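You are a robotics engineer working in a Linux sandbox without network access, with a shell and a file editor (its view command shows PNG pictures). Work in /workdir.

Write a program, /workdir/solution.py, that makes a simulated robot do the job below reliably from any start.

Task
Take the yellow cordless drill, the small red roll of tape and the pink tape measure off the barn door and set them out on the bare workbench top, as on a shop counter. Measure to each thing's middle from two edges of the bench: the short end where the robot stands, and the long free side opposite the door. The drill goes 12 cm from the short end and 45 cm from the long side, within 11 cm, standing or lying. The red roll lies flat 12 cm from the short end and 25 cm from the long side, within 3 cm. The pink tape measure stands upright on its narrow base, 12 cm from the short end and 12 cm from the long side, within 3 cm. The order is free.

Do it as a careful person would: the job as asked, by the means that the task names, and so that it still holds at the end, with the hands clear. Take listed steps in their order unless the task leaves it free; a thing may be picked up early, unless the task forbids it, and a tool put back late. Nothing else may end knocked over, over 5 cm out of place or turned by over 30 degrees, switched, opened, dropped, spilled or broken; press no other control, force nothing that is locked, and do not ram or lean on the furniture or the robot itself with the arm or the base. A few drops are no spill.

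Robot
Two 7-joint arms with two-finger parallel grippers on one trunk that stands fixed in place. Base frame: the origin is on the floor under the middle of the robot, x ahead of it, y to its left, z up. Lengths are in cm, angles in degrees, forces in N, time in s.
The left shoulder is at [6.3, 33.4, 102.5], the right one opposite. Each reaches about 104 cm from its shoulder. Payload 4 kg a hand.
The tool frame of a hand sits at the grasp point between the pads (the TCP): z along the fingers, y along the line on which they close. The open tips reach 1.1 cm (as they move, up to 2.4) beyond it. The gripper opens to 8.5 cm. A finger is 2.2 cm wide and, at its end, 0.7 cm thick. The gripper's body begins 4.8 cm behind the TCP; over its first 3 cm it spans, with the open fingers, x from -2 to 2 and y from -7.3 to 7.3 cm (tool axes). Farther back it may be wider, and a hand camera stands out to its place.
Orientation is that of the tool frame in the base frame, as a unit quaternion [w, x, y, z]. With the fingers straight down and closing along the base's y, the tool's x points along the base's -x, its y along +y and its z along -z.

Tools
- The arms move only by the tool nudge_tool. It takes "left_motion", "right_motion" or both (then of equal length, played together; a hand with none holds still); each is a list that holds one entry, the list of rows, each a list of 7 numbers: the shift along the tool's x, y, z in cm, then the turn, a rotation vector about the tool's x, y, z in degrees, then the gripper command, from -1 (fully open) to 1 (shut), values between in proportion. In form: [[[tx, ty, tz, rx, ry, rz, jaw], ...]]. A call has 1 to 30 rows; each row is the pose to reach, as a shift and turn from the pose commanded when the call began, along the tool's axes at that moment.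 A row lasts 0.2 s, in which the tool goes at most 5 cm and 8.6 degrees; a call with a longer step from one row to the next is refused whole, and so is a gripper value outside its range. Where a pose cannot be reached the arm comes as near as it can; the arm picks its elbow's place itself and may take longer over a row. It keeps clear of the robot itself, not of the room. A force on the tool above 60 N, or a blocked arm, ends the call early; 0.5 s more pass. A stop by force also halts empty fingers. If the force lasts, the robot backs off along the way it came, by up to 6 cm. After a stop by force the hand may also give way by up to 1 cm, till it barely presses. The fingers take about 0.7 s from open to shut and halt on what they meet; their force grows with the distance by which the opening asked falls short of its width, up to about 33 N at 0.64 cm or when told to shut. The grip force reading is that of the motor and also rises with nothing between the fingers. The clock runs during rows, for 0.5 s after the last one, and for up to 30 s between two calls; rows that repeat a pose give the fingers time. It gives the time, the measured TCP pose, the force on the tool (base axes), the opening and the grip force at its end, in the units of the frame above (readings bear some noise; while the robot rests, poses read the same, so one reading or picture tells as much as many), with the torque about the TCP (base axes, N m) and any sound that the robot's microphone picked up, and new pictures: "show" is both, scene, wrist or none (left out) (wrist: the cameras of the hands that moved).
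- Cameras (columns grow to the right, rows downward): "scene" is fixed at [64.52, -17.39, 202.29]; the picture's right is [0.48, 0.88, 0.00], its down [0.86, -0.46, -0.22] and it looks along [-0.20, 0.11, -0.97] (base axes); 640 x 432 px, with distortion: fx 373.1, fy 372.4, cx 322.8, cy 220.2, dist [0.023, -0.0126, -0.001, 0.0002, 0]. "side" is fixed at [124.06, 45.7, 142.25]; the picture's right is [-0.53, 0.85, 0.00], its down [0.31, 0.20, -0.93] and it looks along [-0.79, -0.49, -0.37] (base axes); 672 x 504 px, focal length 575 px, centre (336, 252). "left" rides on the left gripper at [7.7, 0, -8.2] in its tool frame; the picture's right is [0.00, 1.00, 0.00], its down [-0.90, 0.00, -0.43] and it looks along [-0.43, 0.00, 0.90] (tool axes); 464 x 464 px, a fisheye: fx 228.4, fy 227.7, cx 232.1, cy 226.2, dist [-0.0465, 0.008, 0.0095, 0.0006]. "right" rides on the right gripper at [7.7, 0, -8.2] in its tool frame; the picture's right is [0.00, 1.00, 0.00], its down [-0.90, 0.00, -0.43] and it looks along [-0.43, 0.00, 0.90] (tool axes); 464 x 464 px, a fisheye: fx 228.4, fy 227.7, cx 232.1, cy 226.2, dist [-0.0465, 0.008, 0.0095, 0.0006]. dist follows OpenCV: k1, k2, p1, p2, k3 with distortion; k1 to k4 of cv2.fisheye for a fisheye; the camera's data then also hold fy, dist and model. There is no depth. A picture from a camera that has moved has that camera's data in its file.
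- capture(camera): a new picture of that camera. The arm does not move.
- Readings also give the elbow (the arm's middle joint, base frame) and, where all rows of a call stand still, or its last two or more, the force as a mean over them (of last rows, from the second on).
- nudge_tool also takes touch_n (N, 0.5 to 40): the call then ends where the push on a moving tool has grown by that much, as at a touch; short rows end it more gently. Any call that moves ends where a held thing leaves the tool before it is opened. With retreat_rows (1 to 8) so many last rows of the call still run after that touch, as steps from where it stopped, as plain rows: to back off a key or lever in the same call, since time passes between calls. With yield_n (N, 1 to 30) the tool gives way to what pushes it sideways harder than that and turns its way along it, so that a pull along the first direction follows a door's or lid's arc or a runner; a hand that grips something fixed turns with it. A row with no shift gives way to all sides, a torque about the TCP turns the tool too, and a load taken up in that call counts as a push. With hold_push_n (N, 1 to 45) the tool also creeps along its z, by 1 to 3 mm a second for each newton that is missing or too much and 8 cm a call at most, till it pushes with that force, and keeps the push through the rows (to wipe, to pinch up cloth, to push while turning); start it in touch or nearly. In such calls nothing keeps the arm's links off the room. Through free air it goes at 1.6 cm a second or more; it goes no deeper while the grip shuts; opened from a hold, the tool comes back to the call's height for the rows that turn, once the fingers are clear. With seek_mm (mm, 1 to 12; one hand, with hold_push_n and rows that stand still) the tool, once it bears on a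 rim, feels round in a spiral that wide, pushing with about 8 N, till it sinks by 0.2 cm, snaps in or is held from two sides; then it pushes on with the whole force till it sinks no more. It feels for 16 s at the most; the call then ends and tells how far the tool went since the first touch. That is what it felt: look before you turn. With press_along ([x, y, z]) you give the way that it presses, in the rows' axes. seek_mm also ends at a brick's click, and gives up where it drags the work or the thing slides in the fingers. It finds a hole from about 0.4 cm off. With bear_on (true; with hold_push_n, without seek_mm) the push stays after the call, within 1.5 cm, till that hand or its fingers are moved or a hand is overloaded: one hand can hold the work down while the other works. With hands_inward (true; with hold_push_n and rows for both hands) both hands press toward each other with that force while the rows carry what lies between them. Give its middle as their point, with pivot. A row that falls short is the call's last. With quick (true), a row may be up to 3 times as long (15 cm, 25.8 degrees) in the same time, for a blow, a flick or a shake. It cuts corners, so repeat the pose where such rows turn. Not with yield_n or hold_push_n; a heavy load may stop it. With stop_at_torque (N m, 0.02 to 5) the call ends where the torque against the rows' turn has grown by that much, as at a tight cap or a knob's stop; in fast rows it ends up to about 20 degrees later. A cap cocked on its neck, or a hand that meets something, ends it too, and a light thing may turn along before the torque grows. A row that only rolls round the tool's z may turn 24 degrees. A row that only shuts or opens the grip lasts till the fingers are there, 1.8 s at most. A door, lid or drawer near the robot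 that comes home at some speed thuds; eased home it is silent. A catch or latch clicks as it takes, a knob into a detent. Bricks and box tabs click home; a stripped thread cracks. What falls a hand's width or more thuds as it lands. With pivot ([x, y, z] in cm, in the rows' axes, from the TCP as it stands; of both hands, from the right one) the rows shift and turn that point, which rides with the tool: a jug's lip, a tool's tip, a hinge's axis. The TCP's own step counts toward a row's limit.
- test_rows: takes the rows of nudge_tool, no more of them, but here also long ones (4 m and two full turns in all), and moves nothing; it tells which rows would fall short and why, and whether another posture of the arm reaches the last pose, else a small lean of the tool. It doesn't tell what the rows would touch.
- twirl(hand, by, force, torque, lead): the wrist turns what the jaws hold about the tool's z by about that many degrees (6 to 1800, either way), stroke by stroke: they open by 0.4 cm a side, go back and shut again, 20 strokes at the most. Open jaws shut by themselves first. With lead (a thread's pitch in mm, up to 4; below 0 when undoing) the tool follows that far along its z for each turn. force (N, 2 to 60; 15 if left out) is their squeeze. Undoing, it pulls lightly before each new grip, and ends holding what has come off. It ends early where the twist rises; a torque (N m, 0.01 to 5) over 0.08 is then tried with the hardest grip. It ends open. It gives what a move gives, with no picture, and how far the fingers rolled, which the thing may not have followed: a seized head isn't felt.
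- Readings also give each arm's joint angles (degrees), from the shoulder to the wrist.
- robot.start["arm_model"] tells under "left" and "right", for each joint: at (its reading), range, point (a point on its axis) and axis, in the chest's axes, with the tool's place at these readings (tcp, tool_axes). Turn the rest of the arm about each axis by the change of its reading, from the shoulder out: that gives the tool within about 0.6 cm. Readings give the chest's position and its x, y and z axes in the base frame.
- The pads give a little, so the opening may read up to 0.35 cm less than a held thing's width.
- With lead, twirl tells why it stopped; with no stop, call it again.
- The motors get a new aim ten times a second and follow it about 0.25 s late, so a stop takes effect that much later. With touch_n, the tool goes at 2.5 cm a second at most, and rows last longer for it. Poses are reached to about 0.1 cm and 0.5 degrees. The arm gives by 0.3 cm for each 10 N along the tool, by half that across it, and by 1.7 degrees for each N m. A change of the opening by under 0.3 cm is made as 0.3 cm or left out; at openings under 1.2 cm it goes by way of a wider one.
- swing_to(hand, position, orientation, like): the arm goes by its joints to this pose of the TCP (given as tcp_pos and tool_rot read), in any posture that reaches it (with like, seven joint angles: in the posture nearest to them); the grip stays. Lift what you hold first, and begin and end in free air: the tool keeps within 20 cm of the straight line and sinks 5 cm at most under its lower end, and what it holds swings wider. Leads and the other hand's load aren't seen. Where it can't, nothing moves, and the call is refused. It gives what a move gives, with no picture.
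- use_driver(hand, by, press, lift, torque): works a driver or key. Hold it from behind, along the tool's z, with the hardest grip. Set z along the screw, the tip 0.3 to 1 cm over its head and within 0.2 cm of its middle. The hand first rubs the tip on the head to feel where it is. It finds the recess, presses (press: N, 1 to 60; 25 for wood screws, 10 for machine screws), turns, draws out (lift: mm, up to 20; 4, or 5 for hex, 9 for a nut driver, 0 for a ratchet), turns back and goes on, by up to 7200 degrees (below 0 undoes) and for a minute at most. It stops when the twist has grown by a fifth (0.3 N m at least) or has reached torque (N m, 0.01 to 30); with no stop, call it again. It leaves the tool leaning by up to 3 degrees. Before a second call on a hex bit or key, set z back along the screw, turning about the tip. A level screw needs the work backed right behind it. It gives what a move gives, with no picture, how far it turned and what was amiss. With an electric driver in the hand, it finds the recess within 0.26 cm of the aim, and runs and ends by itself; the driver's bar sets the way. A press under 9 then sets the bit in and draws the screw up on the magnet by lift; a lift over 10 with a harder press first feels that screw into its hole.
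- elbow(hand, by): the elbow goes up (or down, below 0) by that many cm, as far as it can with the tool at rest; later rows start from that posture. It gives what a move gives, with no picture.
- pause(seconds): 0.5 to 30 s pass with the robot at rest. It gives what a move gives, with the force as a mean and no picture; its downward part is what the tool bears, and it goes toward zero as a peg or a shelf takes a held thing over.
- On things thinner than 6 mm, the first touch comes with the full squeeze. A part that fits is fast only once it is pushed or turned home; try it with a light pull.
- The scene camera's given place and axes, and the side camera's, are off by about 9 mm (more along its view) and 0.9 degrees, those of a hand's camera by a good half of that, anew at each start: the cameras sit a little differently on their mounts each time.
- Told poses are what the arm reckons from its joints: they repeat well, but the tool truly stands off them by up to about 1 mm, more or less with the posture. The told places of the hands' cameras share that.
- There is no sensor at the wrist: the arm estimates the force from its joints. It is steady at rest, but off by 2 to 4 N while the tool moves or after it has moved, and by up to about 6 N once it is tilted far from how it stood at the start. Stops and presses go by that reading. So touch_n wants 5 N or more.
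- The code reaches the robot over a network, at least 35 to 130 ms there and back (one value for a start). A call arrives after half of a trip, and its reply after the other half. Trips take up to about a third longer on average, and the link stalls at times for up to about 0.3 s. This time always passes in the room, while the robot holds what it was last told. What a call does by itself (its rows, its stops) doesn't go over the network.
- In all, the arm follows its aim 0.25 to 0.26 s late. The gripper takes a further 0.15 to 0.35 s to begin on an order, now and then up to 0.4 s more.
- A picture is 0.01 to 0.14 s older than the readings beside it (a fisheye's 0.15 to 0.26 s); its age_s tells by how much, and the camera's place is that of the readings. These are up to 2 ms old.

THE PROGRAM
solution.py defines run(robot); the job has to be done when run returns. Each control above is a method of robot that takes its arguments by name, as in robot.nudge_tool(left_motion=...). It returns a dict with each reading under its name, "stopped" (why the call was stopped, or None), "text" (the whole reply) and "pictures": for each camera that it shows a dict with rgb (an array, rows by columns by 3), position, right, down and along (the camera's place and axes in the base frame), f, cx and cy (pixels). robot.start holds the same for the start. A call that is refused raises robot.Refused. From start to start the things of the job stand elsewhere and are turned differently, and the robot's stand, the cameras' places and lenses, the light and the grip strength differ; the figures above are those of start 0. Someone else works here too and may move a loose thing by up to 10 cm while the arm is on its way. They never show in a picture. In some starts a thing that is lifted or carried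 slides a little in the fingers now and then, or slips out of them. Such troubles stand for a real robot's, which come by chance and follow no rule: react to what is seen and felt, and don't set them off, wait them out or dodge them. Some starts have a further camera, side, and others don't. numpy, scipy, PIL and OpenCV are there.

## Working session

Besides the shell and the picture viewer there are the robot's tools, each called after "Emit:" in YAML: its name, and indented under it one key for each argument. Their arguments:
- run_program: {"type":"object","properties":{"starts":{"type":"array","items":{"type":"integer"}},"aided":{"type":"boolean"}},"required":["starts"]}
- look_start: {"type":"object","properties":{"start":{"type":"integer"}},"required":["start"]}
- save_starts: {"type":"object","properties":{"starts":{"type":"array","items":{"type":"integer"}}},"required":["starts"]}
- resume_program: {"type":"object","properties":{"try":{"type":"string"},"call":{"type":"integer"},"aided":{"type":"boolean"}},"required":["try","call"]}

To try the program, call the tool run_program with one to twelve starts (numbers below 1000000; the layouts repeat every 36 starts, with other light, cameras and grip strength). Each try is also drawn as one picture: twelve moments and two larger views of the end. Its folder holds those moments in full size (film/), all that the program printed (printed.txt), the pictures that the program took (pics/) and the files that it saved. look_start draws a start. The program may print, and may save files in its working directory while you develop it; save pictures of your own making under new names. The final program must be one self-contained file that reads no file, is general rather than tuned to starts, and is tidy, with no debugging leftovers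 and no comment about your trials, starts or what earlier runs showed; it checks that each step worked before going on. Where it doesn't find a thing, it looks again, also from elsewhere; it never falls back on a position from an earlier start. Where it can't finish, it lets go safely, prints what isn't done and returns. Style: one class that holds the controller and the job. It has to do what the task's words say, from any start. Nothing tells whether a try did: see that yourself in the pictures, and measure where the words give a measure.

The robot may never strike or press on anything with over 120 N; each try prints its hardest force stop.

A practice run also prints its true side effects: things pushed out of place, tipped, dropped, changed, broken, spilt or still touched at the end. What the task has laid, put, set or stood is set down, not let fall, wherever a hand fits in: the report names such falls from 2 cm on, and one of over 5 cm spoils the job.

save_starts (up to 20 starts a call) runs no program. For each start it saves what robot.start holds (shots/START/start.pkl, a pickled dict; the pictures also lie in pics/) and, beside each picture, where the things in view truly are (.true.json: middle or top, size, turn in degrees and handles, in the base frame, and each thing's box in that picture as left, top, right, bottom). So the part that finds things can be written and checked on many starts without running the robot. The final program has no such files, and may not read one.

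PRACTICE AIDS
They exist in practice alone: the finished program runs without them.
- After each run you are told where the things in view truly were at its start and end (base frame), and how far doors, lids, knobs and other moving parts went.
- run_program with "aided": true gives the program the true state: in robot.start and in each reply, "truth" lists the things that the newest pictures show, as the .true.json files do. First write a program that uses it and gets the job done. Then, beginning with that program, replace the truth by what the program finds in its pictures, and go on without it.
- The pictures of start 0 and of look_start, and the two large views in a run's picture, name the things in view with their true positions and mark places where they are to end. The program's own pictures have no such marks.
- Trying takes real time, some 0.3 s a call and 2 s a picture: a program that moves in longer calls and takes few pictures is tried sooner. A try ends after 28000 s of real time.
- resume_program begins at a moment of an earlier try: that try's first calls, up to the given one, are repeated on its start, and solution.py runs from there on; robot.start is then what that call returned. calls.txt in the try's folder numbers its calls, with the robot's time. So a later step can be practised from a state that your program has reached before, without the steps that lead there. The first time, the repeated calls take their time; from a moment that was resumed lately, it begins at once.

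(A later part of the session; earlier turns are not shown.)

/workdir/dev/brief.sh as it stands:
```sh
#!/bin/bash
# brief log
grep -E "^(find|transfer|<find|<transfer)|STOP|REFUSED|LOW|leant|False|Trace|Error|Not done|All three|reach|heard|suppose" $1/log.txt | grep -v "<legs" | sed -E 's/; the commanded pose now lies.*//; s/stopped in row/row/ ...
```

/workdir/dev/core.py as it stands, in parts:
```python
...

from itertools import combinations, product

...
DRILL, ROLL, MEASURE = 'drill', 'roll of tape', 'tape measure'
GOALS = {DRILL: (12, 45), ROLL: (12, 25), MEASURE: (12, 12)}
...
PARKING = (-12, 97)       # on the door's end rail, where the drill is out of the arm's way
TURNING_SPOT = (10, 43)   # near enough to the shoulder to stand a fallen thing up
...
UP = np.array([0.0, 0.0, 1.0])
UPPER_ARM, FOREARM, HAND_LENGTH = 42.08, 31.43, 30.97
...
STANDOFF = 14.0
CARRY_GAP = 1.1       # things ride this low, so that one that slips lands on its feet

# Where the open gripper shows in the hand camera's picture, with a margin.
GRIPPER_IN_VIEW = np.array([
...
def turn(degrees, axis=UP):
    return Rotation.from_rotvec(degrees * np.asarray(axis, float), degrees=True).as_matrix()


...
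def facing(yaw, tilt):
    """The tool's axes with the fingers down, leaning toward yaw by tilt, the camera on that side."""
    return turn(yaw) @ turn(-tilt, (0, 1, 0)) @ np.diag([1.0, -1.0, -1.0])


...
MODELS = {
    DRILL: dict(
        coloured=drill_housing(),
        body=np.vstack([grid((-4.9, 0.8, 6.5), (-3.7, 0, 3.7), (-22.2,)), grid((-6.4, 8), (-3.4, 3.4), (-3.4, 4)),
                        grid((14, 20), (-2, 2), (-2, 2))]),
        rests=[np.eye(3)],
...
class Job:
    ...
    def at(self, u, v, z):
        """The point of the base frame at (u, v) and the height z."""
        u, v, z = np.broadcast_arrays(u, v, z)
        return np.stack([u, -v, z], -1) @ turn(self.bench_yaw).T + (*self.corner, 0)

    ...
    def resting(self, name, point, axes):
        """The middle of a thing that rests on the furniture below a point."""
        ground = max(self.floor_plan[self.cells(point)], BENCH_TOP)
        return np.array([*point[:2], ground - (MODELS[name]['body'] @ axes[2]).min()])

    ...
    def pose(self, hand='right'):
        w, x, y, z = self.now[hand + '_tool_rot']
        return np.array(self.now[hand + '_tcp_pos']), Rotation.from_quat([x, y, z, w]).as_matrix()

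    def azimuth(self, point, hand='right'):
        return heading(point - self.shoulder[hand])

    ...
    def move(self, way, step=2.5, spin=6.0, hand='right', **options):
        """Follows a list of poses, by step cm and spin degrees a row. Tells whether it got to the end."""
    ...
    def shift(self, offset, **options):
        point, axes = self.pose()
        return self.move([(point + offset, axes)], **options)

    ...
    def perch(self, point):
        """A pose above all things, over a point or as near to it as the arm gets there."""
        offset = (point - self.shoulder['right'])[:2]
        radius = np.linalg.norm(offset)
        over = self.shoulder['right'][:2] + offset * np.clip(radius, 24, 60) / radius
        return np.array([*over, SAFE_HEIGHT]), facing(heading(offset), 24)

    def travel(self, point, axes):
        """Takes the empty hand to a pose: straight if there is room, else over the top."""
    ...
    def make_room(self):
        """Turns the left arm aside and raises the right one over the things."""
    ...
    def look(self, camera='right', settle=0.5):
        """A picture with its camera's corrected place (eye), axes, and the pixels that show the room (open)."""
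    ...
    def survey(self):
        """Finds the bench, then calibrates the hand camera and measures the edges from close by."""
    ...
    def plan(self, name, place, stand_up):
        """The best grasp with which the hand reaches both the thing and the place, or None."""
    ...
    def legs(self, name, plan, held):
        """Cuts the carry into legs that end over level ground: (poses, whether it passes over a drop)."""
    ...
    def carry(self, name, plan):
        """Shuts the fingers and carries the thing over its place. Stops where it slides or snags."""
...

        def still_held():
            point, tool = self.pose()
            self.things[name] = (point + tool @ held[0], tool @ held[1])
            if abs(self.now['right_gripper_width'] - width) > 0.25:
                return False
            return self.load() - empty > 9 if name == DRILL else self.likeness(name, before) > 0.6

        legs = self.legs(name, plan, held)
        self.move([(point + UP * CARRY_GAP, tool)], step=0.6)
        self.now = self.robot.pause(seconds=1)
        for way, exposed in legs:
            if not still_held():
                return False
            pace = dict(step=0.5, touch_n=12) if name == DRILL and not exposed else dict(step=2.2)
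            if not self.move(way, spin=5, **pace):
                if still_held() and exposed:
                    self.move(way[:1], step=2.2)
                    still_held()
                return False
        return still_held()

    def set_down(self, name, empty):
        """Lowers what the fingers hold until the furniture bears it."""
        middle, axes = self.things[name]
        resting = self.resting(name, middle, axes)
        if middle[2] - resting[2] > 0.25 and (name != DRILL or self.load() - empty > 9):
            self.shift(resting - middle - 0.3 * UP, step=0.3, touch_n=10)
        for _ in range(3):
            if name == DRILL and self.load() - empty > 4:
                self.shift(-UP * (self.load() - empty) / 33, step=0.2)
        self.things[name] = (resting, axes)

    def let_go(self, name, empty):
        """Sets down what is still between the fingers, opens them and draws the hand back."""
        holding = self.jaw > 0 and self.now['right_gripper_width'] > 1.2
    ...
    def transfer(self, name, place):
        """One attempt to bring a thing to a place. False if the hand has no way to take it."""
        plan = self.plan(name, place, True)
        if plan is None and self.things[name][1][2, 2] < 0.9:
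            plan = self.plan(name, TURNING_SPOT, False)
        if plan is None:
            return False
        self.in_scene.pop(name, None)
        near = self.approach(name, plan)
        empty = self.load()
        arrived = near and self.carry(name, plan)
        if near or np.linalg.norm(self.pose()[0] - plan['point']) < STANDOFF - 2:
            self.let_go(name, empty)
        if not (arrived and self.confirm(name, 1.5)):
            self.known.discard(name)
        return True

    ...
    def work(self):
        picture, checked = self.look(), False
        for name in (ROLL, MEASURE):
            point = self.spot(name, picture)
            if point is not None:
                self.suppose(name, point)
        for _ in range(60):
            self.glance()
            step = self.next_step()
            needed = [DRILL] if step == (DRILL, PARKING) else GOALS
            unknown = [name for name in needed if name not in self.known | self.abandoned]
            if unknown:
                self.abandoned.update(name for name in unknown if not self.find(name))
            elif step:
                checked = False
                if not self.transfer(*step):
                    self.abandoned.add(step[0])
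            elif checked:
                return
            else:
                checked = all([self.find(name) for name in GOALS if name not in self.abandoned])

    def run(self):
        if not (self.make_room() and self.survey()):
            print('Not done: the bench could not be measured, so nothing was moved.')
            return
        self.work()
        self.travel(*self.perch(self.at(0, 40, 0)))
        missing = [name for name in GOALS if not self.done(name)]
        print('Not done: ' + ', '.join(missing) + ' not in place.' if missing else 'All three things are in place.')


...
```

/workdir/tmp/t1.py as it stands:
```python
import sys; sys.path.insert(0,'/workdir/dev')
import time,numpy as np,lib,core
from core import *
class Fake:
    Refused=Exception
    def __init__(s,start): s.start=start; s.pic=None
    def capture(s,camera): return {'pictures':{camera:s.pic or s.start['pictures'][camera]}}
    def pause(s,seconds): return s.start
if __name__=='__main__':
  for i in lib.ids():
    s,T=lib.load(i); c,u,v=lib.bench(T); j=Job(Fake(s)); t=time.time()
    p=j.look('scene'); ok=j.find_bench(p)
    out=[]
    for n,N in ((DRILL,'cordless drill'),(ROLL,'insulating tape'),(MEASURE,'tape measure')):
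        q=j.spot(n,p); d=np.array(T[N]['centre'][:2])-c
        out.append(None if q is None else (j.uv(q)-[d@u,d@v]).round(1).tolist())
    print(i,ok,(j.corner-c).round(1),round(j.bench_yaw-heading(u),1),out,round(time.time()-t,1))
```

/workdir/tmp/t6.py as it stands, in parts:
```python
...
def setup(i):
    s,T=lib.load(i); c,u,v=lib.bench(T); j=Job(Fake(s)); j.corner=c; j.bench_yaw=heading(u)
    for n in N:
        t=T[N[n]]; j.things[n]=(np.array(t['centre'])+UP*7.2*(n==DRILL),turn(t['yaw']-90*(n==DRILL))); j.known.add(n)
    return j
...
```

View /workdir/tmp/a.png

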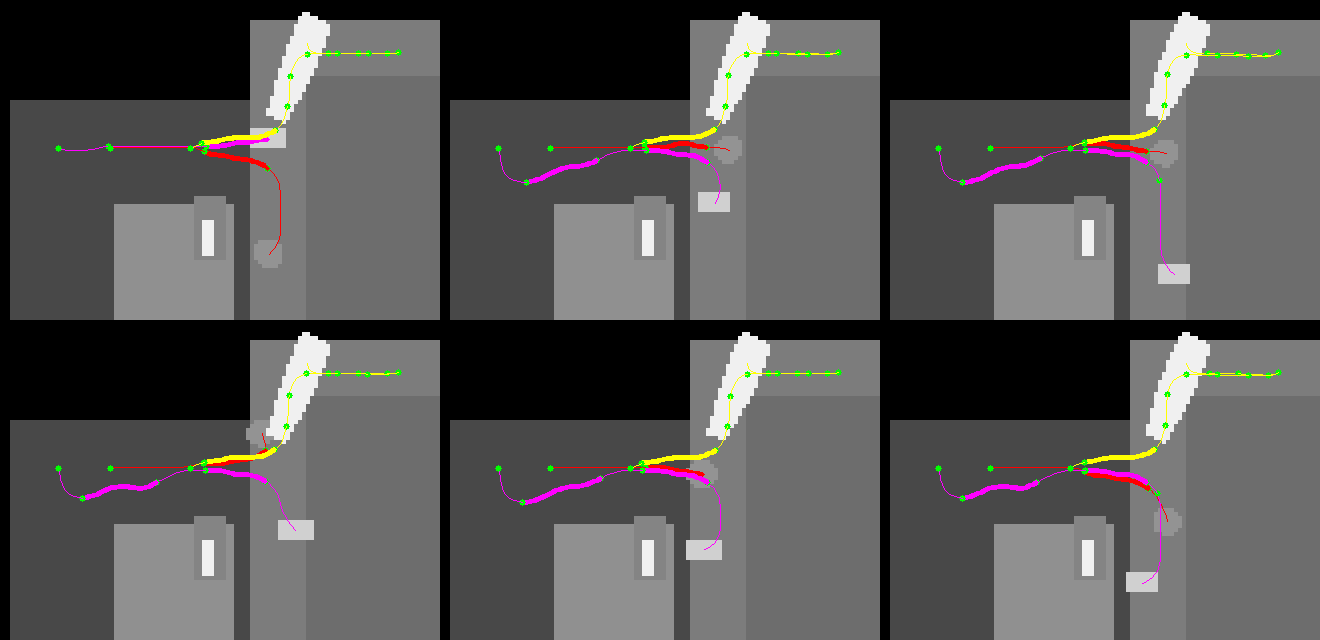

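```bash
cd /workdir && python3 - <<'E'
p='/workdir/dev/core.py'; s=open(p).read()
def sub(a,b):
    global s
    assert s.count(a)==1,a
    s=s.replace(a,b)
sub('''        arrived = near and self.carry(name, plan)
        if near or np.linalg.norm(self.pose()[0] - plan['point']) < STANDOFF - 2:
            self.let_go(name, empty)
''','''        try:
            arrived = near and self.carry(name, plan)
        finally:
            if near or np.linalg.norm(self.pose()[0] - plan['point']) < STANDOFF - 2:
                self.let_go(name, empty)
''')
sub('''        picture, checked = self.look(), False
''','''        picture, checked, attempts = self.look(), False, Counter()
''')
sub("for _ in range(60):","for _ in range(100):")
sub('''                if not self.transfer(*step):
''','''                attempts[step] += 1
                if attempts[step] > 12 or not self.transfer(*step):
''')
sub("from itertools import","from collections import Counter\nfrom itertools import")
sub('''        if not (self.make_room() and self.survey()):
            print('Not done: the bench could not be measured, so nothing was moved.')
            return
        self.work()
        self.travel(*self.perch(self.at(0, 40, 0)))
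''','''        try:
            if self.make_room() and self.survey():
                self.work()
                self.travel(*self.perch(self.at(0, 40, 0)))
            else:
                print('The bench could not be measured, so nothing was moved.')
        except Exception as error:
            print('Stopped early:', repr(error))
''')
open(p,'w').write(s)
E
sed -i 's/Not done|/Not done|Stopped early|could not|/' dev/brief.sh
cat dev/core.py dev/tail.py > solution.py
```

```text
(no output)
```

Emit:
run_program:
  starts: [7,1,16,13]
  aided: true

```text
start 7: the program ran to its end; ended at 424 s after 257 calls; force stops 0; side effects: none; picture: runs/008_start7/film.png
truly, at the start (base frame, cm): cordless drill middle [4.0, -52.2, 105.4], turned 67.0 degrees; workbench top top [112.8, -98.0, 86.0], turned 45.0 degrees; insulating tape middle [27.1, -68.0, 91.3], turned -171.0 degrees; tape measure middle [47.1, -90.9, 93.9], turned 45.0 degrees; drill clutch collar middle [10.7, -55.1, 112.6], turned to 0.0 degrees (shut 0.0, open 240.0); drill chuck middle [14.2, -56.6, 112.6], turned to -0.0 degrees (shut 0.0, open 360.0); chuck sleeve middle [14.3, -56.6, 112.6], turned to 0.0 degrees (shut 0.0, open 180.0); drill gear slider middle [3.6, -52.1, 116.2], slid to 0.0 (shut 0.0, open 1.2); 35 mm Forstner bit middle [18.3, -58.3, 112.6], turned 67.0 degrees; drill direction switch middle [4.6, -51.9, 108.9], slid to 0.5 (shut -0.5, open 0.5); drill trigger middle [5.6, -52.9, 106.7], slid to -0.0 (shut 0.0, open 0.9); black battery pack release key middle [8.9, -54.3, 95.3], turned to -0.0 degrees (shut 0.0, open 9.0); black battery pack middle [4.7, -52.6, 93.0], turned 67.0 degrees
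truly, at the end (base frame, cm): cordless drill middle [42.1, -49.9, 101.0], turned 65.0 degrees; workbench top top [112.8, -98.0, 86.0], turned 45.0 degrees; insulating tape middle [57.0, -36.1, 86.9], turned -112.0 degrees; tape measure middle [66.1, -26.8, 89.5], turned 96.0 degrees; drill gear slider middle [41.7, -49.8, 111.8], slid to 0.0 (shut 0.0, open 1.2); drill clutch collar middle [48.7, -52.9, 108.2], turned to 0.0 degrees (shut 0.0, open 240.0); drill trigger middle [43.6, -50.6, 102.3], slid to -0.0 (shut 0.0, open 0.9); drill chuck middle [52.2, -54.5, 108.2], turned to 0.0 degrees (shut 0.0, open 360.0); chuck sleeve middle [52.3, -54.6, 108.2], turned to 0.0 degrees (shut 0.0, open 180.0); 35 mm Forstner bit middle [56.2, -56.4, 108.2], turned 65.0 degrees; black battery pack release key middle [47.0, -52.2, 90.9], turned to -0.0 degrees (shut 0.0, open 9.0); black battery pack middle [42.8, -50.3, 88.6], turned 65.0 degrees
truly, parts that move: drill clutch collar turns from 0 (shut) to 240 (open) degrees: 0 at the start, 0 to 0 on the way, 0 at the end; drill chuck turns from 0 (shut) to 360 (open) degrees: -0 at the start, -0 to -0 on the way, 0 at the end; chuck sleeve turns from 0 (shut) to 180 (open) degrees: 0 at the start, 0 to 0 on the way, 0 at the end; drill gear slider slides from 0 (shut) to 12 (open) mm: 0 at the start, 0 to 0 on the way, 0 at the end; drill direction switch slides from -5 (shut) to 5 (open) mm: 5 at the start, 5 to 5 on the way, 5 at the end; drill trigger slides from 0 (shut) to 9 (open) mm: -0 at the start, -0 to -0 on the way, -0 at the end; black battery pack release key turns from 0 (shut) to 9 (open) degrees: -0 at the start, -0 to -0 on the way, -0 at the end
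missing [] t 424.0

start 1: the program ran to its end; ended at 423 s after 261 calls; force stops 0; side effects: none; picture: runs/008_start1/film.png
truly, at the start (base frame, cm): cordless drill middle [7.5, -55.8, 105.4], turned 67.0 degrees; workbench top top [116.3, -101.5, 86.0], turned 45.0 degrees; insulating tape middle [38.8, -80.3, 91.3], turned -15.0 degrees; tape measure middle [54.3, -86.7, 93.9], turned 45.0 degrees; drill gear slider middle [7.2, -55.6, 116.2], slid to 0.0 (shut 0.0, open 1.2); drill clutch collar middle [14.2, -58.6, 112.6], turned to 0.0 degrees (shut 0.0, open 240.0); drill chuck middle [17.7, -60.1, 112.6], turned to -0.0 degrees (shut 0.0, open 360.0); chuck sleeve middle [17.8, -60.2, 112.6], turned to 0.0 degrees (shut 0.0, open 180.0); drill direction switch middle [8.1, -55.5, 108.9], slid to 0.5 (shut -0.5, open 0.5); drill trigger middle [9.1, -56.5, 106.7], slid to -0.0 (shut 0.0, open 0.9); 35 mm Forstner bit middle [21.8, -61.8, 112.6], turned 67.0 degrees; black battery pack release key middle [12.5, -57.9, 95.3], turned to -0.0 degrees (shut 0.0, open 9.0); black battery pack middle [8.3, -56.1, 93.0], turned 67.0 degrees
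truly, at the end (base frame, cm): cordless drill middle [46.0, -53.7, 101.0], turned 63.0 degrees; workbench top top [116.3, -101.5, 86.0], turned 45.0 degrees; insulating tape middle [60.3, -39.7, 86.9], turned 35.0 degrees; tape measure middle [69.5, -30.5, 89.5], turned 92.0 degrees; drill gear slider middle [45.7, -53.6, 111.8], slid to 0.0 (shut 0.0, open 1.2); drill clutch collar middle [52.5, -57.0, 108.2], turned to 0.0 degrees (shut 0.0, open 240.0); drill trigger middle [47.5, -54.5, 102.3], slid to -0.0 (shut 0.0, open 0.9); drill chuck middle [55.9, -58.8, 108.2], turned to 0.0 degrees (shut 0.0, open 360.0); chuck sleeve middle [56.0, -58.8, 108.2], turned to 0.0 degrees (shut 0.0, open 180.0); 35 mm Forstner bit middle [59.8, -60.8, 108.2], turned 63.0 degrees; black battery pack release key middle [50.8, -56.2, 90.9], turned to -0.0 degrees (shut 0.0, open 9.0); black battery pack middle [46.7, -54.1, 88.6], turned 63.0 degrees
truly, parts that move: drill gear slider slides from 0 (shut) to 12 (open) mm: 0 at the start, 0 to 0 on the way, 0 at the end; drill clutch collar turns from 0 (shut) to 240 (open) degrees: 0 at the start, 0 to 0 on the way, 0 at the end; drill chuck turns from 0 (shut) to 360 (open) degrees: -0 at the start, -0 to -0 on the way, 0 at the end; chuck sleeve turns from 0 (shut) to 180 (open) degrees: 0 at the start, 0 to 0 on the way, 0 at the end; drill direction switch slides from -5 (shut) to 5 (open) mm: 5 at the start, 5 to 5 on the way, 5 at the end; drill trigger slides from 0 (shut) to 9 (open) mm: -0 at the start, -0 to -0 on the way, -0 at the end; black battery pack release key turns from 0 (shut) to 9 (open) degrees: -0 at the start, -0 to -0 on the way, -0 at the end
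missing [] t 422.7

start 16: the program ran to its end; ended at 379 s after 233 calls; force stops 0; side effects: none; picture: runs/008_start16/film.png
truly, at the start (base frame, cm): cordless drill middle [39.7, -39.1, 105.4], turned 112.0 degrees; insulating tape middle [76.5, -30.5, 91.3], turned 92.0 degrees; tape measure middle [91.9, -27.7, 93.9], turned 90.0 degrees; drill clutch collar middle [46.5, -36.4, 112.6], turned to 0.0 degrees (shut 0.0, open 240.0); drill chuck middle [50.0, -35.0, 112.6], turned to -0.0 degrees (shut 0.0, open 360.0); chuck sleeve middle [50.2, -34.9, 112.6], turned to 0.0 degrees (shut 0.0, open 180.0); drill gear slider middle [39.4, -39.3, 116.2], slid to 0.0 (shut 0.0, open 1.2); drill direction switch middle [40.0, -38.5, 108.9], slid to 0.5 (shut -0.5, open 0.5); 35 mm Forstner bit middle [54.2, -33.3, 112.6], turned 112.0 degrees; drill trigger middle [41.4, -38.5, 106.7], slid to -0.0 (shut 0.0, open 0.9); black battery pack release key middle [44.7, -37.1, 95.3], turned to -0.0 degrees (shut 0.0, open 9.0); black battery pack middle [40.5, -38.8, 93.0], turned 112.0 degrees
truly, at the end (base frame, cm): cordless drill middle [65.5, -10.1, 101.0], turned 111.0 degrees; workbench top top [149.0, 5.5, 86.0], turned 90.0 degrees; insulating tape middle [65.8, 10.2, 86.9], turned 126.0 degrees; tape measure middle [65.7, 22.9, 89.5], turned 134.0 degrees; drill gear slider middle [65.2, -10.3, 111.8], slid to 0.0 (shut 0.0, open 1.2); drill direction switch middle [65.7, -9.5, 104.5], slid to 0.5 (shut -0.5, open 0.5); drill clutch collar middle [72.3, -7.5, 108.2], turned to -0.0 degrees (shut 0.0, open 240.0); drill trigger middle [67.1, -9.5, 102.3], slid to -0.0 (shut 0.0, open 0.9); drill chuck middle [75.8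, -6.1, 108.2], turned to -0.0 degrees (shut 0.0, open 360.0); chuck sleeve middle [76.0, -6.0, 108.2], turned to -0.0 degrees (shut 0.0, open 180.0); 35 mm Forstner bit middle [80.0, -4.5, 108.2], turned 111.0 degrees; black battery pack release key middle [70.5, -8.2, 90.9], turned to -0.0 degrees (shut 0.0, open 9.0); black battery pack middle [66.3, -9.8, 88.6], turned 111.0 degrees
truly, parts that move: drill clutch collar turns from 0 (shut) to 240 (open) degrees: 0 at the start, 0 to 0 on the way, -0 at the end; drill chuck turns from 0 (shut) to 360 (open) degrees: -0 at the start, -0 to -0 on the way, -0 at the end; chuck sleeve turns from 0 (shut) to 180 (open) degrees: 0 at the start, 0 to 0 on the way, -0 at the end; drill gear slider slides from 0 (shut) to 12 (open) mm: 0 at the start, 0 to 0 on the way, 0 at the end; drill direction switch slides from -5 (shut) to 5 (open) mm: 5 at the start, 5 to 5 on the way, 5 at the end; drill trigger slides from 0 (shut) to 9 (open) mm: -0 at the start, -0 to -0 on the way, -0 at the end; black battery pack release key turns from 0 (shut) to 9 (open) degrees: -0 at the start, -0 to -0 on the way, -0 at the end
missing [] t 379.1

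start 13: the program ran to its end; ended at 340 s after 200 calls; force stops 0; side effects: none; picture: runs/008_start13/film.png
truly, at the start (base frame, cm): cordless drill middle [39.7, -29.1, 105.4], turned 112.0 degrees; workbench top top [149.0, 15.5, 86.0], turned 90.0 degrees; insulating tape middle [73.5, -18.9, 91.3], turned 152.0 degrees; tape measure middle [89.1, -23.3, 93.9], turned 90.0 degrees; drill gear slider middle [39.4, -29.3, 116.2], slid to 0.0 (shut 0.0, open 1.2); drill direction switch middle [40.0, -28.5, 108.9], slid to 0.5 (shut -0.5, open 0.5); drill clutch collar middle [46.5, -26.4, 112.6], turned to 0.0 degrees (shut 0.0, open 240.0); drill chuck middle [50.0, -25.0, 112.6], turned to -0.0 degrees (shut 0.0, open 360.0); drill trigger middle [41.4, -28.5, 106.7], slid to -0.0 (shut 0.0, open 0.9); chuck sleeve middle [50.2, -24.9, 112.6], turned to 0.0 degrees (shut 0.0, open 180.0); 35 mm Forstner bit middle [54.2, -23.3, 112.6], turned 112.0 degrees; black battery pack release key middle [44.7, -27.1, 95.3], turned to -0.0 degrees (shut 0.0, open 9.0); black battery pack middle [40.5, -28.8, 93.0], turned 112.0 degrees
truly, at the end (base frame, cm): cordless drill middle [65.6, -0.5, 101.0], turned 119.0 degrees; workbench top top [149.0, 15.5, 86.0], turned 90.0 degrees; insulating tape middle [65.8, 19.8, 86.9], turned -179.0 degrees; tape measure middle [65.8, 32.7, 89.5], turned 138.0 degrees; drill gear slider middle [65.3, -0.7, 111.8], slid to 0.0 (shut 0.0, open 1.2); drill direction switch middle [65.8, 0.1, 104.5], slid to 0.5 (shut -0.5, open 0.5); drill clutch collar middle [72.0, 3.0, 108.2], turned to 0.0 degrees (shut 0.0, open 240.0); drill trigger middle [67.2, 0.3, 102.3], slid to -0.0 (shut 0.0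, open 0.9); drill chuck middle [75.4, 4.8, 108.2], turned to -0.0 degrees (shut 0.0, open 360.0); chuck sleeve middle [75.5, 4.9, 108.2], turned to 0.0 degrees (shut 0.0, open 180.0); 35 mm Forstner bit middle [79.3, 6.9, 108.2], turned 119.0 degrees; black battery pack release key middle [70.4, 2.1, 90.9], turned to -0.0 degrees (shut 0.0, open 9.0); black battery pack middle [66.4, -0.1, 88.6], turned 119.0 degrees
truly, parts that move: drill gear slider slides from 0 (shut) to 12 (open) mm: 0 at the start, 0 to 0.1 on the way, 0 at the end; drill direction switch slides from -5 (shut) to 5 (open) mm: 5 at the start, 5 to 5 on the way, 5 at the end; drill clutch collar turns from 0 (shut) to 240 (open) degrees: 0 at the start, 0 to 0 on the way, 0 at the end; drill chuck turns from 0 (shut) to 360 (open) degrees: -0 at the start, -0 to -0 on the way, -0 at the end; drill trigger slides from 0 (shut) to 9 (open) mm: -0 at the start, -0 to -0 on the way, -0 at the end; chuck sleeve turns from 0 (shut) to 180 (open) degrees: 0 at the start, 0 to 0 on the way, 0 at the end; black battery pack release key turns from 0 (shut) to 9 (open) degrees: -0 at the start, -0 to -0 on the way, -0 at the end
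missing [] t 340.4
```

```bash
cd /workdir; ls runs/008_start7; for s in 7 1 16 13; do echo == $s; dev/brief.sh runs/008_start$s 170 | grep -vE "^(find|transfer|<find.*True)"; done
```

```text
calls.txt
film
film.png
log.txt
pics
printed.txt
shots.pkl
solution.py
== 7
<suppose roll of tape pic8 0.0s: None 
<suppose tape measure pic8 0.0s: None 
<suppose drill pic9 0.0s: None 
<transfer drill (-12, 97) pic16 0.2s: True uvz=[-12.42  96.42 112.61] yaw=-114.0 up=1.00 err=[ 0.09 -0.26  0.01] dyaw=-0.0 ttilt=90
<transfer roll of tape (12, 25) pic31 0.7s: True uvz=[12.02 25.05 86.97] yaw=-169.3 up=1.00 err=[ 0.13 -0.06  0.07] dyaw=-57.3 ttilt=0
  <likeness tape measure pic42 0.0s: 0.36 LOW uvz=[19.42 18.67 90.57] yaw=87.7 up=1.00 err=[0.   0.   0.57] dyaw=-0.3 ttilt=1
 <carry tape measure pic42 0.3s: False uvz=[19.42 18.67 90.57] yaw=87.7 up=1.00 err=[0.   0.   0.57] dyaw=-0.3 ttilt=1
   #127 nudge t=218.6 uvz=[19.52 18.6  90.48] F=[-0.8, 0.6, -0.9] w=7.56 q=[-11, 36, -11, 88, 10, 37, -7] STOP row 5 the force on the tool changed by as much as was asked
<transfer tape measure (12, 12) pic42 0.4s: True uvz=[19.42 18.67 89.53] yaw=87.7 up=1.00 err=[-0.    0.    0.03] dyaw=-0.3 ttilt=0
<transfer tape measure (12, 12) pic53 0.3s: True uvz=[11.87 11.87 89.51] yaw=96.5 up=1.00 err=[ 0.15 -0.01  0.01] dyaw=0.5 ttilt=0
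   #173 nudge t=289.6 uvz=[-10.53  84.72 114.3 ] F=[-2.8, 0.6, -16.7] w=6.8 q=[-102, -15, 2, 104, 0, 73, 1] STOP row 15 the force on the tool changed by as much as was as
 <carry drill pic57 0.1s: False uvz=[-11.4   83.71 113.81] yaw=-103.5 up=1.00 err=[ 0.51 -0.24  1.01] dyaw=-0.5 ttilt=92
   #174 nudge t=290.9 uvz=[-10.52  84.75 114.28] F=[-2.3, -0.3, -14.3] w=6.8 q=[-102, -16, 2, 104, 0, 72, 1] STOP row 3 the force on the tool changed by as much as was as
<transfer drill (12, 45) pic57 0.2s: True uvz=[-11.4   83.71 112.62] yaw=-103.5 up=1.00 err=[ 1.11 -0.19  0.02] dyaw=-0.5 ttilt=90
 <carry drill pic64 0.1s: False uvz=[-11.45  75.48 114.55] yaw=-92.4 up=1.00 err=[ 0.14 -0.15  1.94] dyaw=0.6 ttilt=90
<transfer drill (12, 45) pic64 0.2s: True uvz=[-11.45  75.48 112.7 ] yaw=-92.4 up=1.00 err=[ 0.1  -0.14  0.1 ] dyaw=0.6 ttilt=90
   #228 nudge t=380.2 uvz=[ 13.23  44.56 109.35] F=[-1.0, -1.6, -13.3] w=6.8 q=[-52, 2, -28, 98, 2, 61, -1] STOP row 5 the force on the tool changed by as much as was ask
<transfer drill (12, 45) pic72 0.2s: True uvz=[ 11.34  45.34 108.24] yaw=-25.1 up=1.00 err=[-0.1  -0.03  0.04] dyaw=-0.1 ttilt=90
All three things are in place.
== 1
<suppose roll of tape pic8 0.0s: None 
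<suppose tape measure pic8 0.0s: None 
 <suppose drill pic11 0.0s: None 
<transfer drill (-12, 97) pic18 0.2s: True uvz=[-12.23  97.23 112.66] yaw=-106.5 up=1.00 err=[ 0.19 -0.21  0.06] dyaw=1.5 ttilt=90
   #99 nudge t=179.6 uvz=[11.83 25.14 88.8 ] F=[-2.0, 1.7, 0.2] w=6.08 q=[-13, 30, -8, 103, 9, 28, -7] STOP row 5 the force on the tool changed by as much as was asked
<transfer roll of tape (12, 25) pic33 0.6s: True uvz=[11.94 25.23 86.95] yaw=-131.9 up=1.00 err=[ 0.18 -0.04  0.05] dyaw=-166.9 ttilt=0
   #119 nudge t=208.0 uvz=[19.65 67.22 95.48] F=[-2.9, -0.4, -0.6] w=2.52 q=[-55, 20, 1, 103, -4, 36, 7] STOP row 12 the held thing left the tool; the commanded pose is n
 <carry tape measure pic39 0.1s: False uvz=[19.63 67.07 95.09] yaw=38.9 up=1.00 err=[0.15 4.81 1.22] dyaw=-4.1 ttilt=0
<transfer tape measure (12, 12) pic39 0.2s: True uvz=[19.63 67.07 93.93] yaw=38.9 up=1.00 err=[0.15 4.82 0.06] dyaw=-4.1 ttilt=0
  <likeness tape measure pic48 0.0s: 0.50 LOW uvz=[24.56 67.78 95.25] yaw=43.0 up=1.00 err=[-0.05 -0.3   1.35] dyaw=-1.0 ttilt=0
 <carry tape measure pic48 0.1s: False uvz=[24.56 67.78 95.25] yaw=43.0 up=1.00 err=[-0.05 -0.3   1.35] dyaw=-1.0 ttilt=0
   #145 nudge t=243.5 uvz=[24.51 67.78 95.61] F=[-2.6, -0.4, 0.1] w=7.56 q=[-56, 26, 1, 94, -6, 41, 13] STOP row 4 the force on the tool changed by as much as was asked
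<transfer tape measure (12, 12) pic48 0.3s: True uvz=[24.56 67.78 93.91] yaw=43.0 up=1.00 err=[-0.05 -0.29  0.01] dyaw=-1.0 ttilt=0
  <likeness tape measure pic61 0.0s: 0.53 LOW uvz=[20.36 18.48 90.59] yaw=84.7 up=1.00 err=[-0.01 -0.07 -0.01] dyaw=-0.3 ttilt=0
 <carry tape measure pic61 0.2s: False uvz=[20.36 18.48 90.59] yaw=84.7 up=1.00 err=[-0.01 -0.07 -0.01] dyaw=-0.3 ttilt=0
<transfer tape measure (12, 12) pic61 0.4s: True uvz=[20.36 18.48 89.51] yaw=84.7 up=1.00 err=[-0.01 -0.07  0.01] dyaw=-0.3 ttilt=0
<transfer tape measure (12, 12) pic72 0.3s: True uvz=[11.84 11.96 89.52] yaw=92.5 up=1.00 err=[0.12 0.01 0.02] dyaw=0.5 ttilt=0
<transfer drill (12, 45) pic77 0.3s: True uvz=[ 11.83  45.2  108.25] yaw=-26.7 up=1.00 err=[-0.04 -0.14  0.05] dyaw=0.3 ttilt=90
All three things are in place.
== 16
<suppose roll of tape pic8 0.0s: None 
<suppose tape measure pic8 0.0s: None 
<suppose drill pic9 0.0s: None 
   #53 nudge t=109.1 uvz=[-11.02  97.77 113.7 ] F=[-0.4, -0.6, -14.0] w=6.8 q=[-28, 8, 14, 84, -3, 70, 3] STOP row 5 the force on the tool changed by as much as was asked
<transfer drill (-12, 97) pic16 0.2s: True uvz=[-12.52  96.59 112.66] yaw=-38.8 up=1.00 err=[ 0.03 -0.07  0.07] dyaw=0.2 ttilt=90
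<transfer roll of tape (12, 25) pic31 0.5s: True uvz=[12.1  24.66 86.97] yaw=-100.7 up=1.00 err=[-0.12  0.01  0.07] dyaw=133.3 ttilt=0
  <likeness tape measure pic41 0.0s: 0.02 LOW uvz=[14.08 36.25 90.72] yaw=116.1 up=1.00 err=[-0.05 -1.73  1.23] dyaw=-6.9 ttilt=0
 <carry tape measure pic41 0.2s: False uvz=[14.08 36.25 90.72] yaw=116.1 up=1.00 err=[-0.05 -1.73  1.23] dyaw=-6.9 ttilt=0
   #125 nudge t=209.6 uvz=[14.16 36.22 91.11] F=[0.0, -0.8, 3.0] w=7.36 q=[27, 38, -1, 93, 8, 9, -8] STOP row 4 the force on the tool changed by as much as was asked
<transfer tape measure (12, 12) pic41 0.4s: True uvz=[14.08 36.25 89.54] yaw=116.1 up=1.00 err=[-0.06 -1.74  0.05] dyaw=-6.9 ttilt=0
<transfer tape measure (12, 12) pic53 0.3s: True uvz=[11.86 11.79 89.52] yaw=133.9 up=1.00 err=[ 0.26 -0.13  0.02] dyaw=-0.1 ttilt=0
   #176 nudge t=293.8 uvz=[ -1.98  69.5  114.23] F=[-3.4, -0.3, -8.9] w=6.8 q=[-12, 2, -10, 92, 0, 61, 2] STOP row 8 the force on the tool changed by as much as was asked
 <carry drill pic57 0.1s: False uvz=[ -3.29  69.53 113.79] yaw=-0.9 up=1.00 err=[ 0.27 -0.03  1.09] dyaw=-0.9 ttilt=91
<transfer drill (12, 45) pic57 0.2s: True uvz=[ -3.29  69.53 112.63] yaw=-0.9 up=1.00 err=[ 0.77 -0.02  0.03] dyaw=-0.9 ttilt=90
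<transfer drill (12, 45) pic65 0.2s: True uvz=[ 11.81  45.   108.24] yaw=20.9 up=1.00 err=[0.03 0.07 0.04] dyaw=-0.1 ttilt=90
All three things are in place.
== 13
<suppose roll of tape pic8 0.0s: None 
<suppose tape measure pic8 0.0s: None 
<suppose drill pic9 0.0s: None 
<transfer drill (-12, 97) pic16 0.2s: True uvz=[-12.04  96.98 112.62] yaw=-26.9 up=1.00 err=[ 0.1  -0.06  0.02] dyaw=1.1 ttilt=90
  <overlap roll of tape pic25 0.0s: 0.10 LOW uvz=[19.74 63.72 91.35] yaw=-135.4 up=1.00 err=[-5.32  2.34  0.05] dyaw=73.6 ttilt=0
 <approach roll of tape pic25 0.1s: False 
<transfer roll of tape (12, 25) pic25 0.2s: True uvz=[19.74 63.72 91.35] yaw=-135.4 up=1.00 err=[-5.32  2.34  0.05] dyaw=73.6 ttilt=0
<transfer roll of tape (12, 25) pic38 0.6s: True uvz=[12.02 25.12 86.97] yaw=-105.2 up=1.00 err=[0.1  0.13 0.07] dyaw=73.8 ttilt=0
<transfer tape measure (12, 12) pic50 0.4s: True uvz=[11.93 11.97 89.52] yaw=138.0 up=1.00 err=[ 0.08 -0.1   0.02] dyaw=0.0 ttilt=0
<transfer drill (12, 45) pic55 0.3s: True uvz=[ 11.93  45.34 108.24] yaw=27.7 up=1.00 err=[ 0.17 -0.14  0.04] dyaw=-1.3 ttilt=90
All three things are in place.
```

View /workdir/runs/008_start7/film.png

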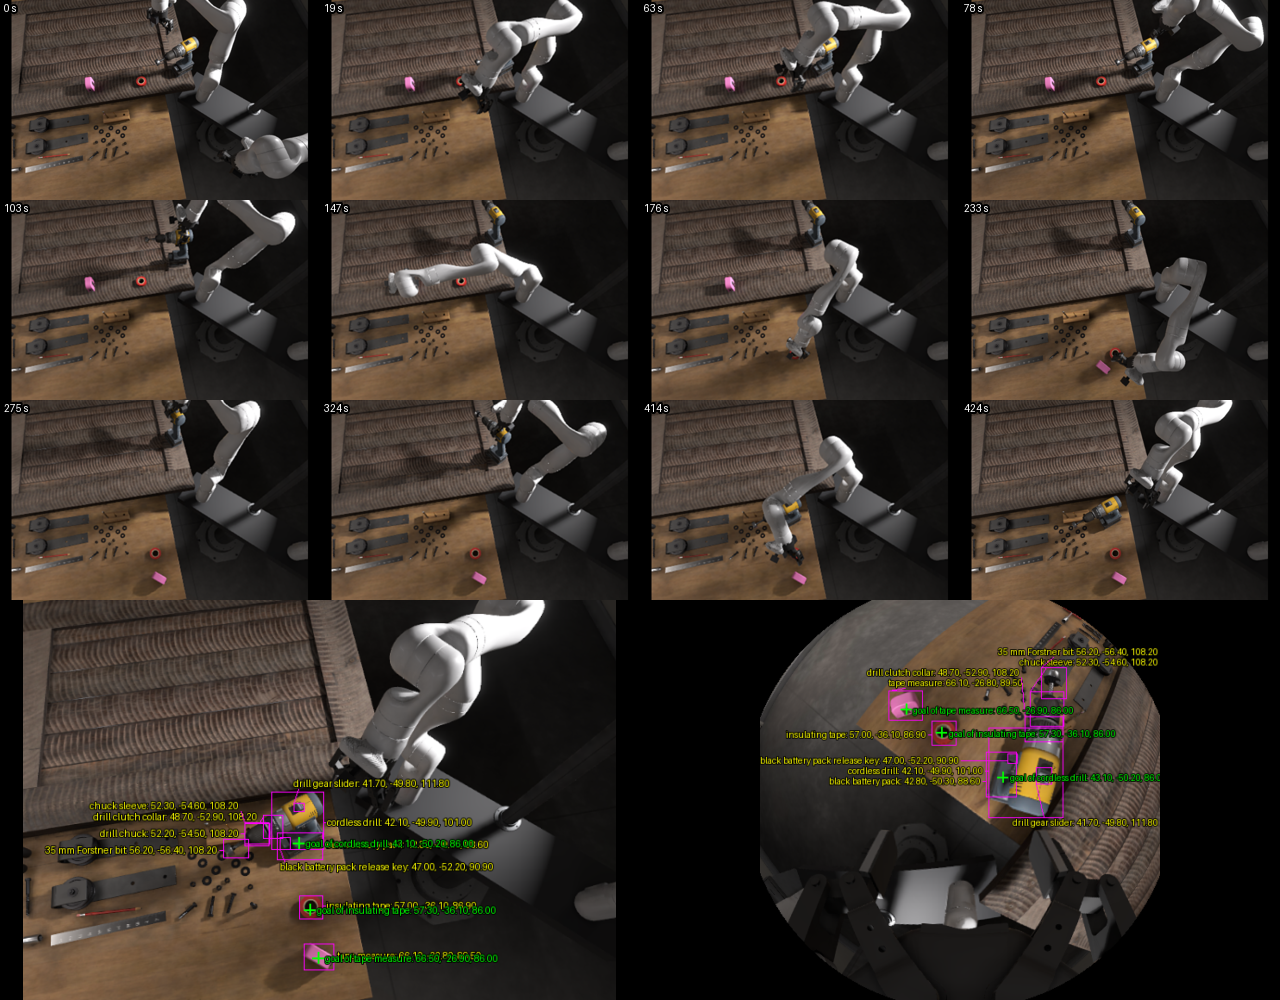

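```bash
cd /workdir && python3 - <<'E'
p='/workdir/dev/core.py'; s=open(p).read()
def sub(a,b):
    global s
    assert s.count(a)==1,a
    s=s.replace(a,b)
i=s.index("        legs = self.legs(name, plan, held)\n"); j=s.index("    def set_down(self")
s=s[:i]+'''        legs = self.legs(name, plan, held)
        self.lift(CARRY_GAP)
        for way, exposed in legs:
            if not still_held():
                return False
            if not self.move(way, **PACE[name]):
                if exposed:
                    self.get_across(name, way, width)
                still_held()
                return False
        return still_held()

    def lift(self, height):
        self.shift(height * UP, step=0.6)
        self.now = self.robot.pause(seconds=1)

    def get_across(self, name, way, width):
        """After a stop over a step: lifts a thing that has slid clear again and takes it on to level ground."""
        for rise in (1.5, 3.0, 4.5):
            if self.now['right_gripper_width'] < 0.93 * width:
                return
            reached = np.argmin([np.linalg.norm(point + (rise - 1.5) * UP - self.pose()[0]) for point, _ in way])
            self.lift(1.5)
            if self.move([(point + rise * UP, tool) for point, tool in way[reached:]], **PACE[name]):
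                return

'''+s[j:]
sub('''CARRY_GAP = 1.1       # things ride this low, so that one that slips lands on its feet
''','''CARRY_GAP = 1.1       # things ride this low, so that one that slips lands on its feet
PACE = {DRILL: dict(step=0.5, spin=3, touch_n=12), ROLL: dict(step=1.8, spin=5), MEASURE: dict(step=1.8, spin=5)}
''')
open(p,'w').write(s)
E
cat > tmp/t11.py <<'E'
import sys; sys.path.insert(0,'/workdir/tmp')
from t6 import *
from multiprocessing import Pool
def one(a):
    i,n,place,ri,yaw=a
    j=setup(i); j.things[DRILL]=(j.at(*PARKING,112.6),turn(j.azimuth(j.at(*PARKING,0)))); j.things[ROLL]=(j.at(12,25,87),np.eye(3))
    if n==ROLL: j.things[MEASURE]=(j.at(12,12,89.5),np.eye(3))
    ax=turn(j.bench_yaw+yaw)@MODELS[n]['rests'][ri]; j.things[n]=(j.resting(n,j.at(*place,0),ax),ax)
    out=''
    for k in range(4):
        plan=j.plan(n,GOALS[n],True); up=True
        if plan is None: plan=j.plan(n,TURNING_SPOT,False); up=False
        if plan is None: return out+'X'
        tool=facing(plan['yaw'],plan['tilt']); m,a=j.things[n]; held=(tool.T@(m-plan['point']),tool.T@a)
        j.pose=lambda hand='right':(plan['point'],tool)
        L=j.legs(n,plan,held); far=max(np.linalg.norm(w[0]-HAND_LENGTH*w[1][:,2]-j.shoulder['right']) for l,_ in L for w in l)
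        p,t=L[-1][0][-1]; j.things[n]=(j.resting(n,p+t@held[0],t@held[1]),t@held[1])
        out+=('U' if up else 't')+('!' if far>72.5 else '')
        if j.things[n][1][2,2]>.9: return out
    return out+'?'
if __name__=='__main__':
  with Pool(8) as P:
    for i in (0,7,13):
      for n,ris in ((MEASURE,(1,3,4)),(ROLL,(1,))):
        for place in ((12,54),(14,46),(20,20),(30,67)):
          print(i,n,place,' | '.join(' '.join(P.map(one,[(i,n,place,ri,y) for y in range(0,360,30 if ri==1 and n==MEASURE else 90)])) for ri in ris),flush=True)
E
nproc; time OMP_NUM_THREADS=1 python3 tmp/t11.py
```

```text
2
0 tape measure (12, 54) U! U tU tU tU tU U U tU tU tU U! | UtU Ut!U UtU Ut!U | U! U tU U
0 tape measure (14, 46) U! U tU tU tU tU tU U U! U! U! U! | U!tU U!t!U U!t!U U!t!U | U! U! tU tU
0 tape measure (20, 20) U! tU tU tU tU tU tU tU tU tU U! U! | tUtU tUt!U tUtU tUt!U | tU tU tU tU
0 tape measure (30, 67) tU tU tU tU tU tU tU U! U! U! U! U! | U!t!U tUtU U!t!U U!tU | U! tU tU tU
0 roll of tape (12, 54) tttt? tttt? tttt? tttt?
0 roll of tape (14, 46) tttt? tttt? tttt? tttt?
0 roll of tape (20, 20) tttt? tttt? tttt? tttt?
0 roll of tape (30, 67) tttt? tttt? tttt? tttt?
7 tape measure (12, 54) tU tU tU tU tU U U U tU tU tU tU | tUtU UtU UtU UtU | tU tU tU U
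7 tape measure (14, 46) tU tU tU tU tU tU U U U tU tU tU | UtU UtU UtU UtU | tU U tU U
7 tape measure (20, 20) U! tU tU tU tU tU tU tU U! U! tU tU | U!tU U!tU tUtU U!tU | U! U! tU tU
7 tape measure (30, 67) tU tU tU tU tU tU tU tU U! U! U! U | U!tU UtU UtU UtU | U! tU tU U
7 roll of tape (12, 54) tttt? tttt? tttt? tttt?
7 roll of tape (14, 46) tttt? tttt? tttt? tttt?
7 roll of tape (20, 20) tttt? tttt? tttt? tttt?
7 roll of tape (30, 67) tttt? tttt? tttt? tttt?
13 tape measure (12, 54) U! X tttt? tttt? tttt? tttt? X U tttt? tttt? tttt? U! | U!X U!X U!X U!X | U! U! tttt? tttt?
13 tape measure (14, 46) U! tttt? tttt? tttt? X tttt? tttt? tttt? U! U! U! U! | U!X U!X U!X U!X | U! U! tttt? tttt?
13 tape measure (20, 20) X tttt? tttt? X X X X tttt? tttt? X X X | X X X X | X X X X
13 tape measure (30, 67) tttt? tttt? tttt? X X tttt? tttt? tttt? U! U! U! U! | U!X X U!X U!X | U! tttt? X tttt?
13 roll of tape (12, 54) tttt? tttt? tttt? tttt?
13 roll of tape (14, 46) tttt? tttt? tttt? tttt?
13 roll of tape (20, 20) X X X X
13 roll of tape (30, 67) tttt? X tttt? X
real	0m31.992s
user	0m57.290s
sys	0m2.903s
```

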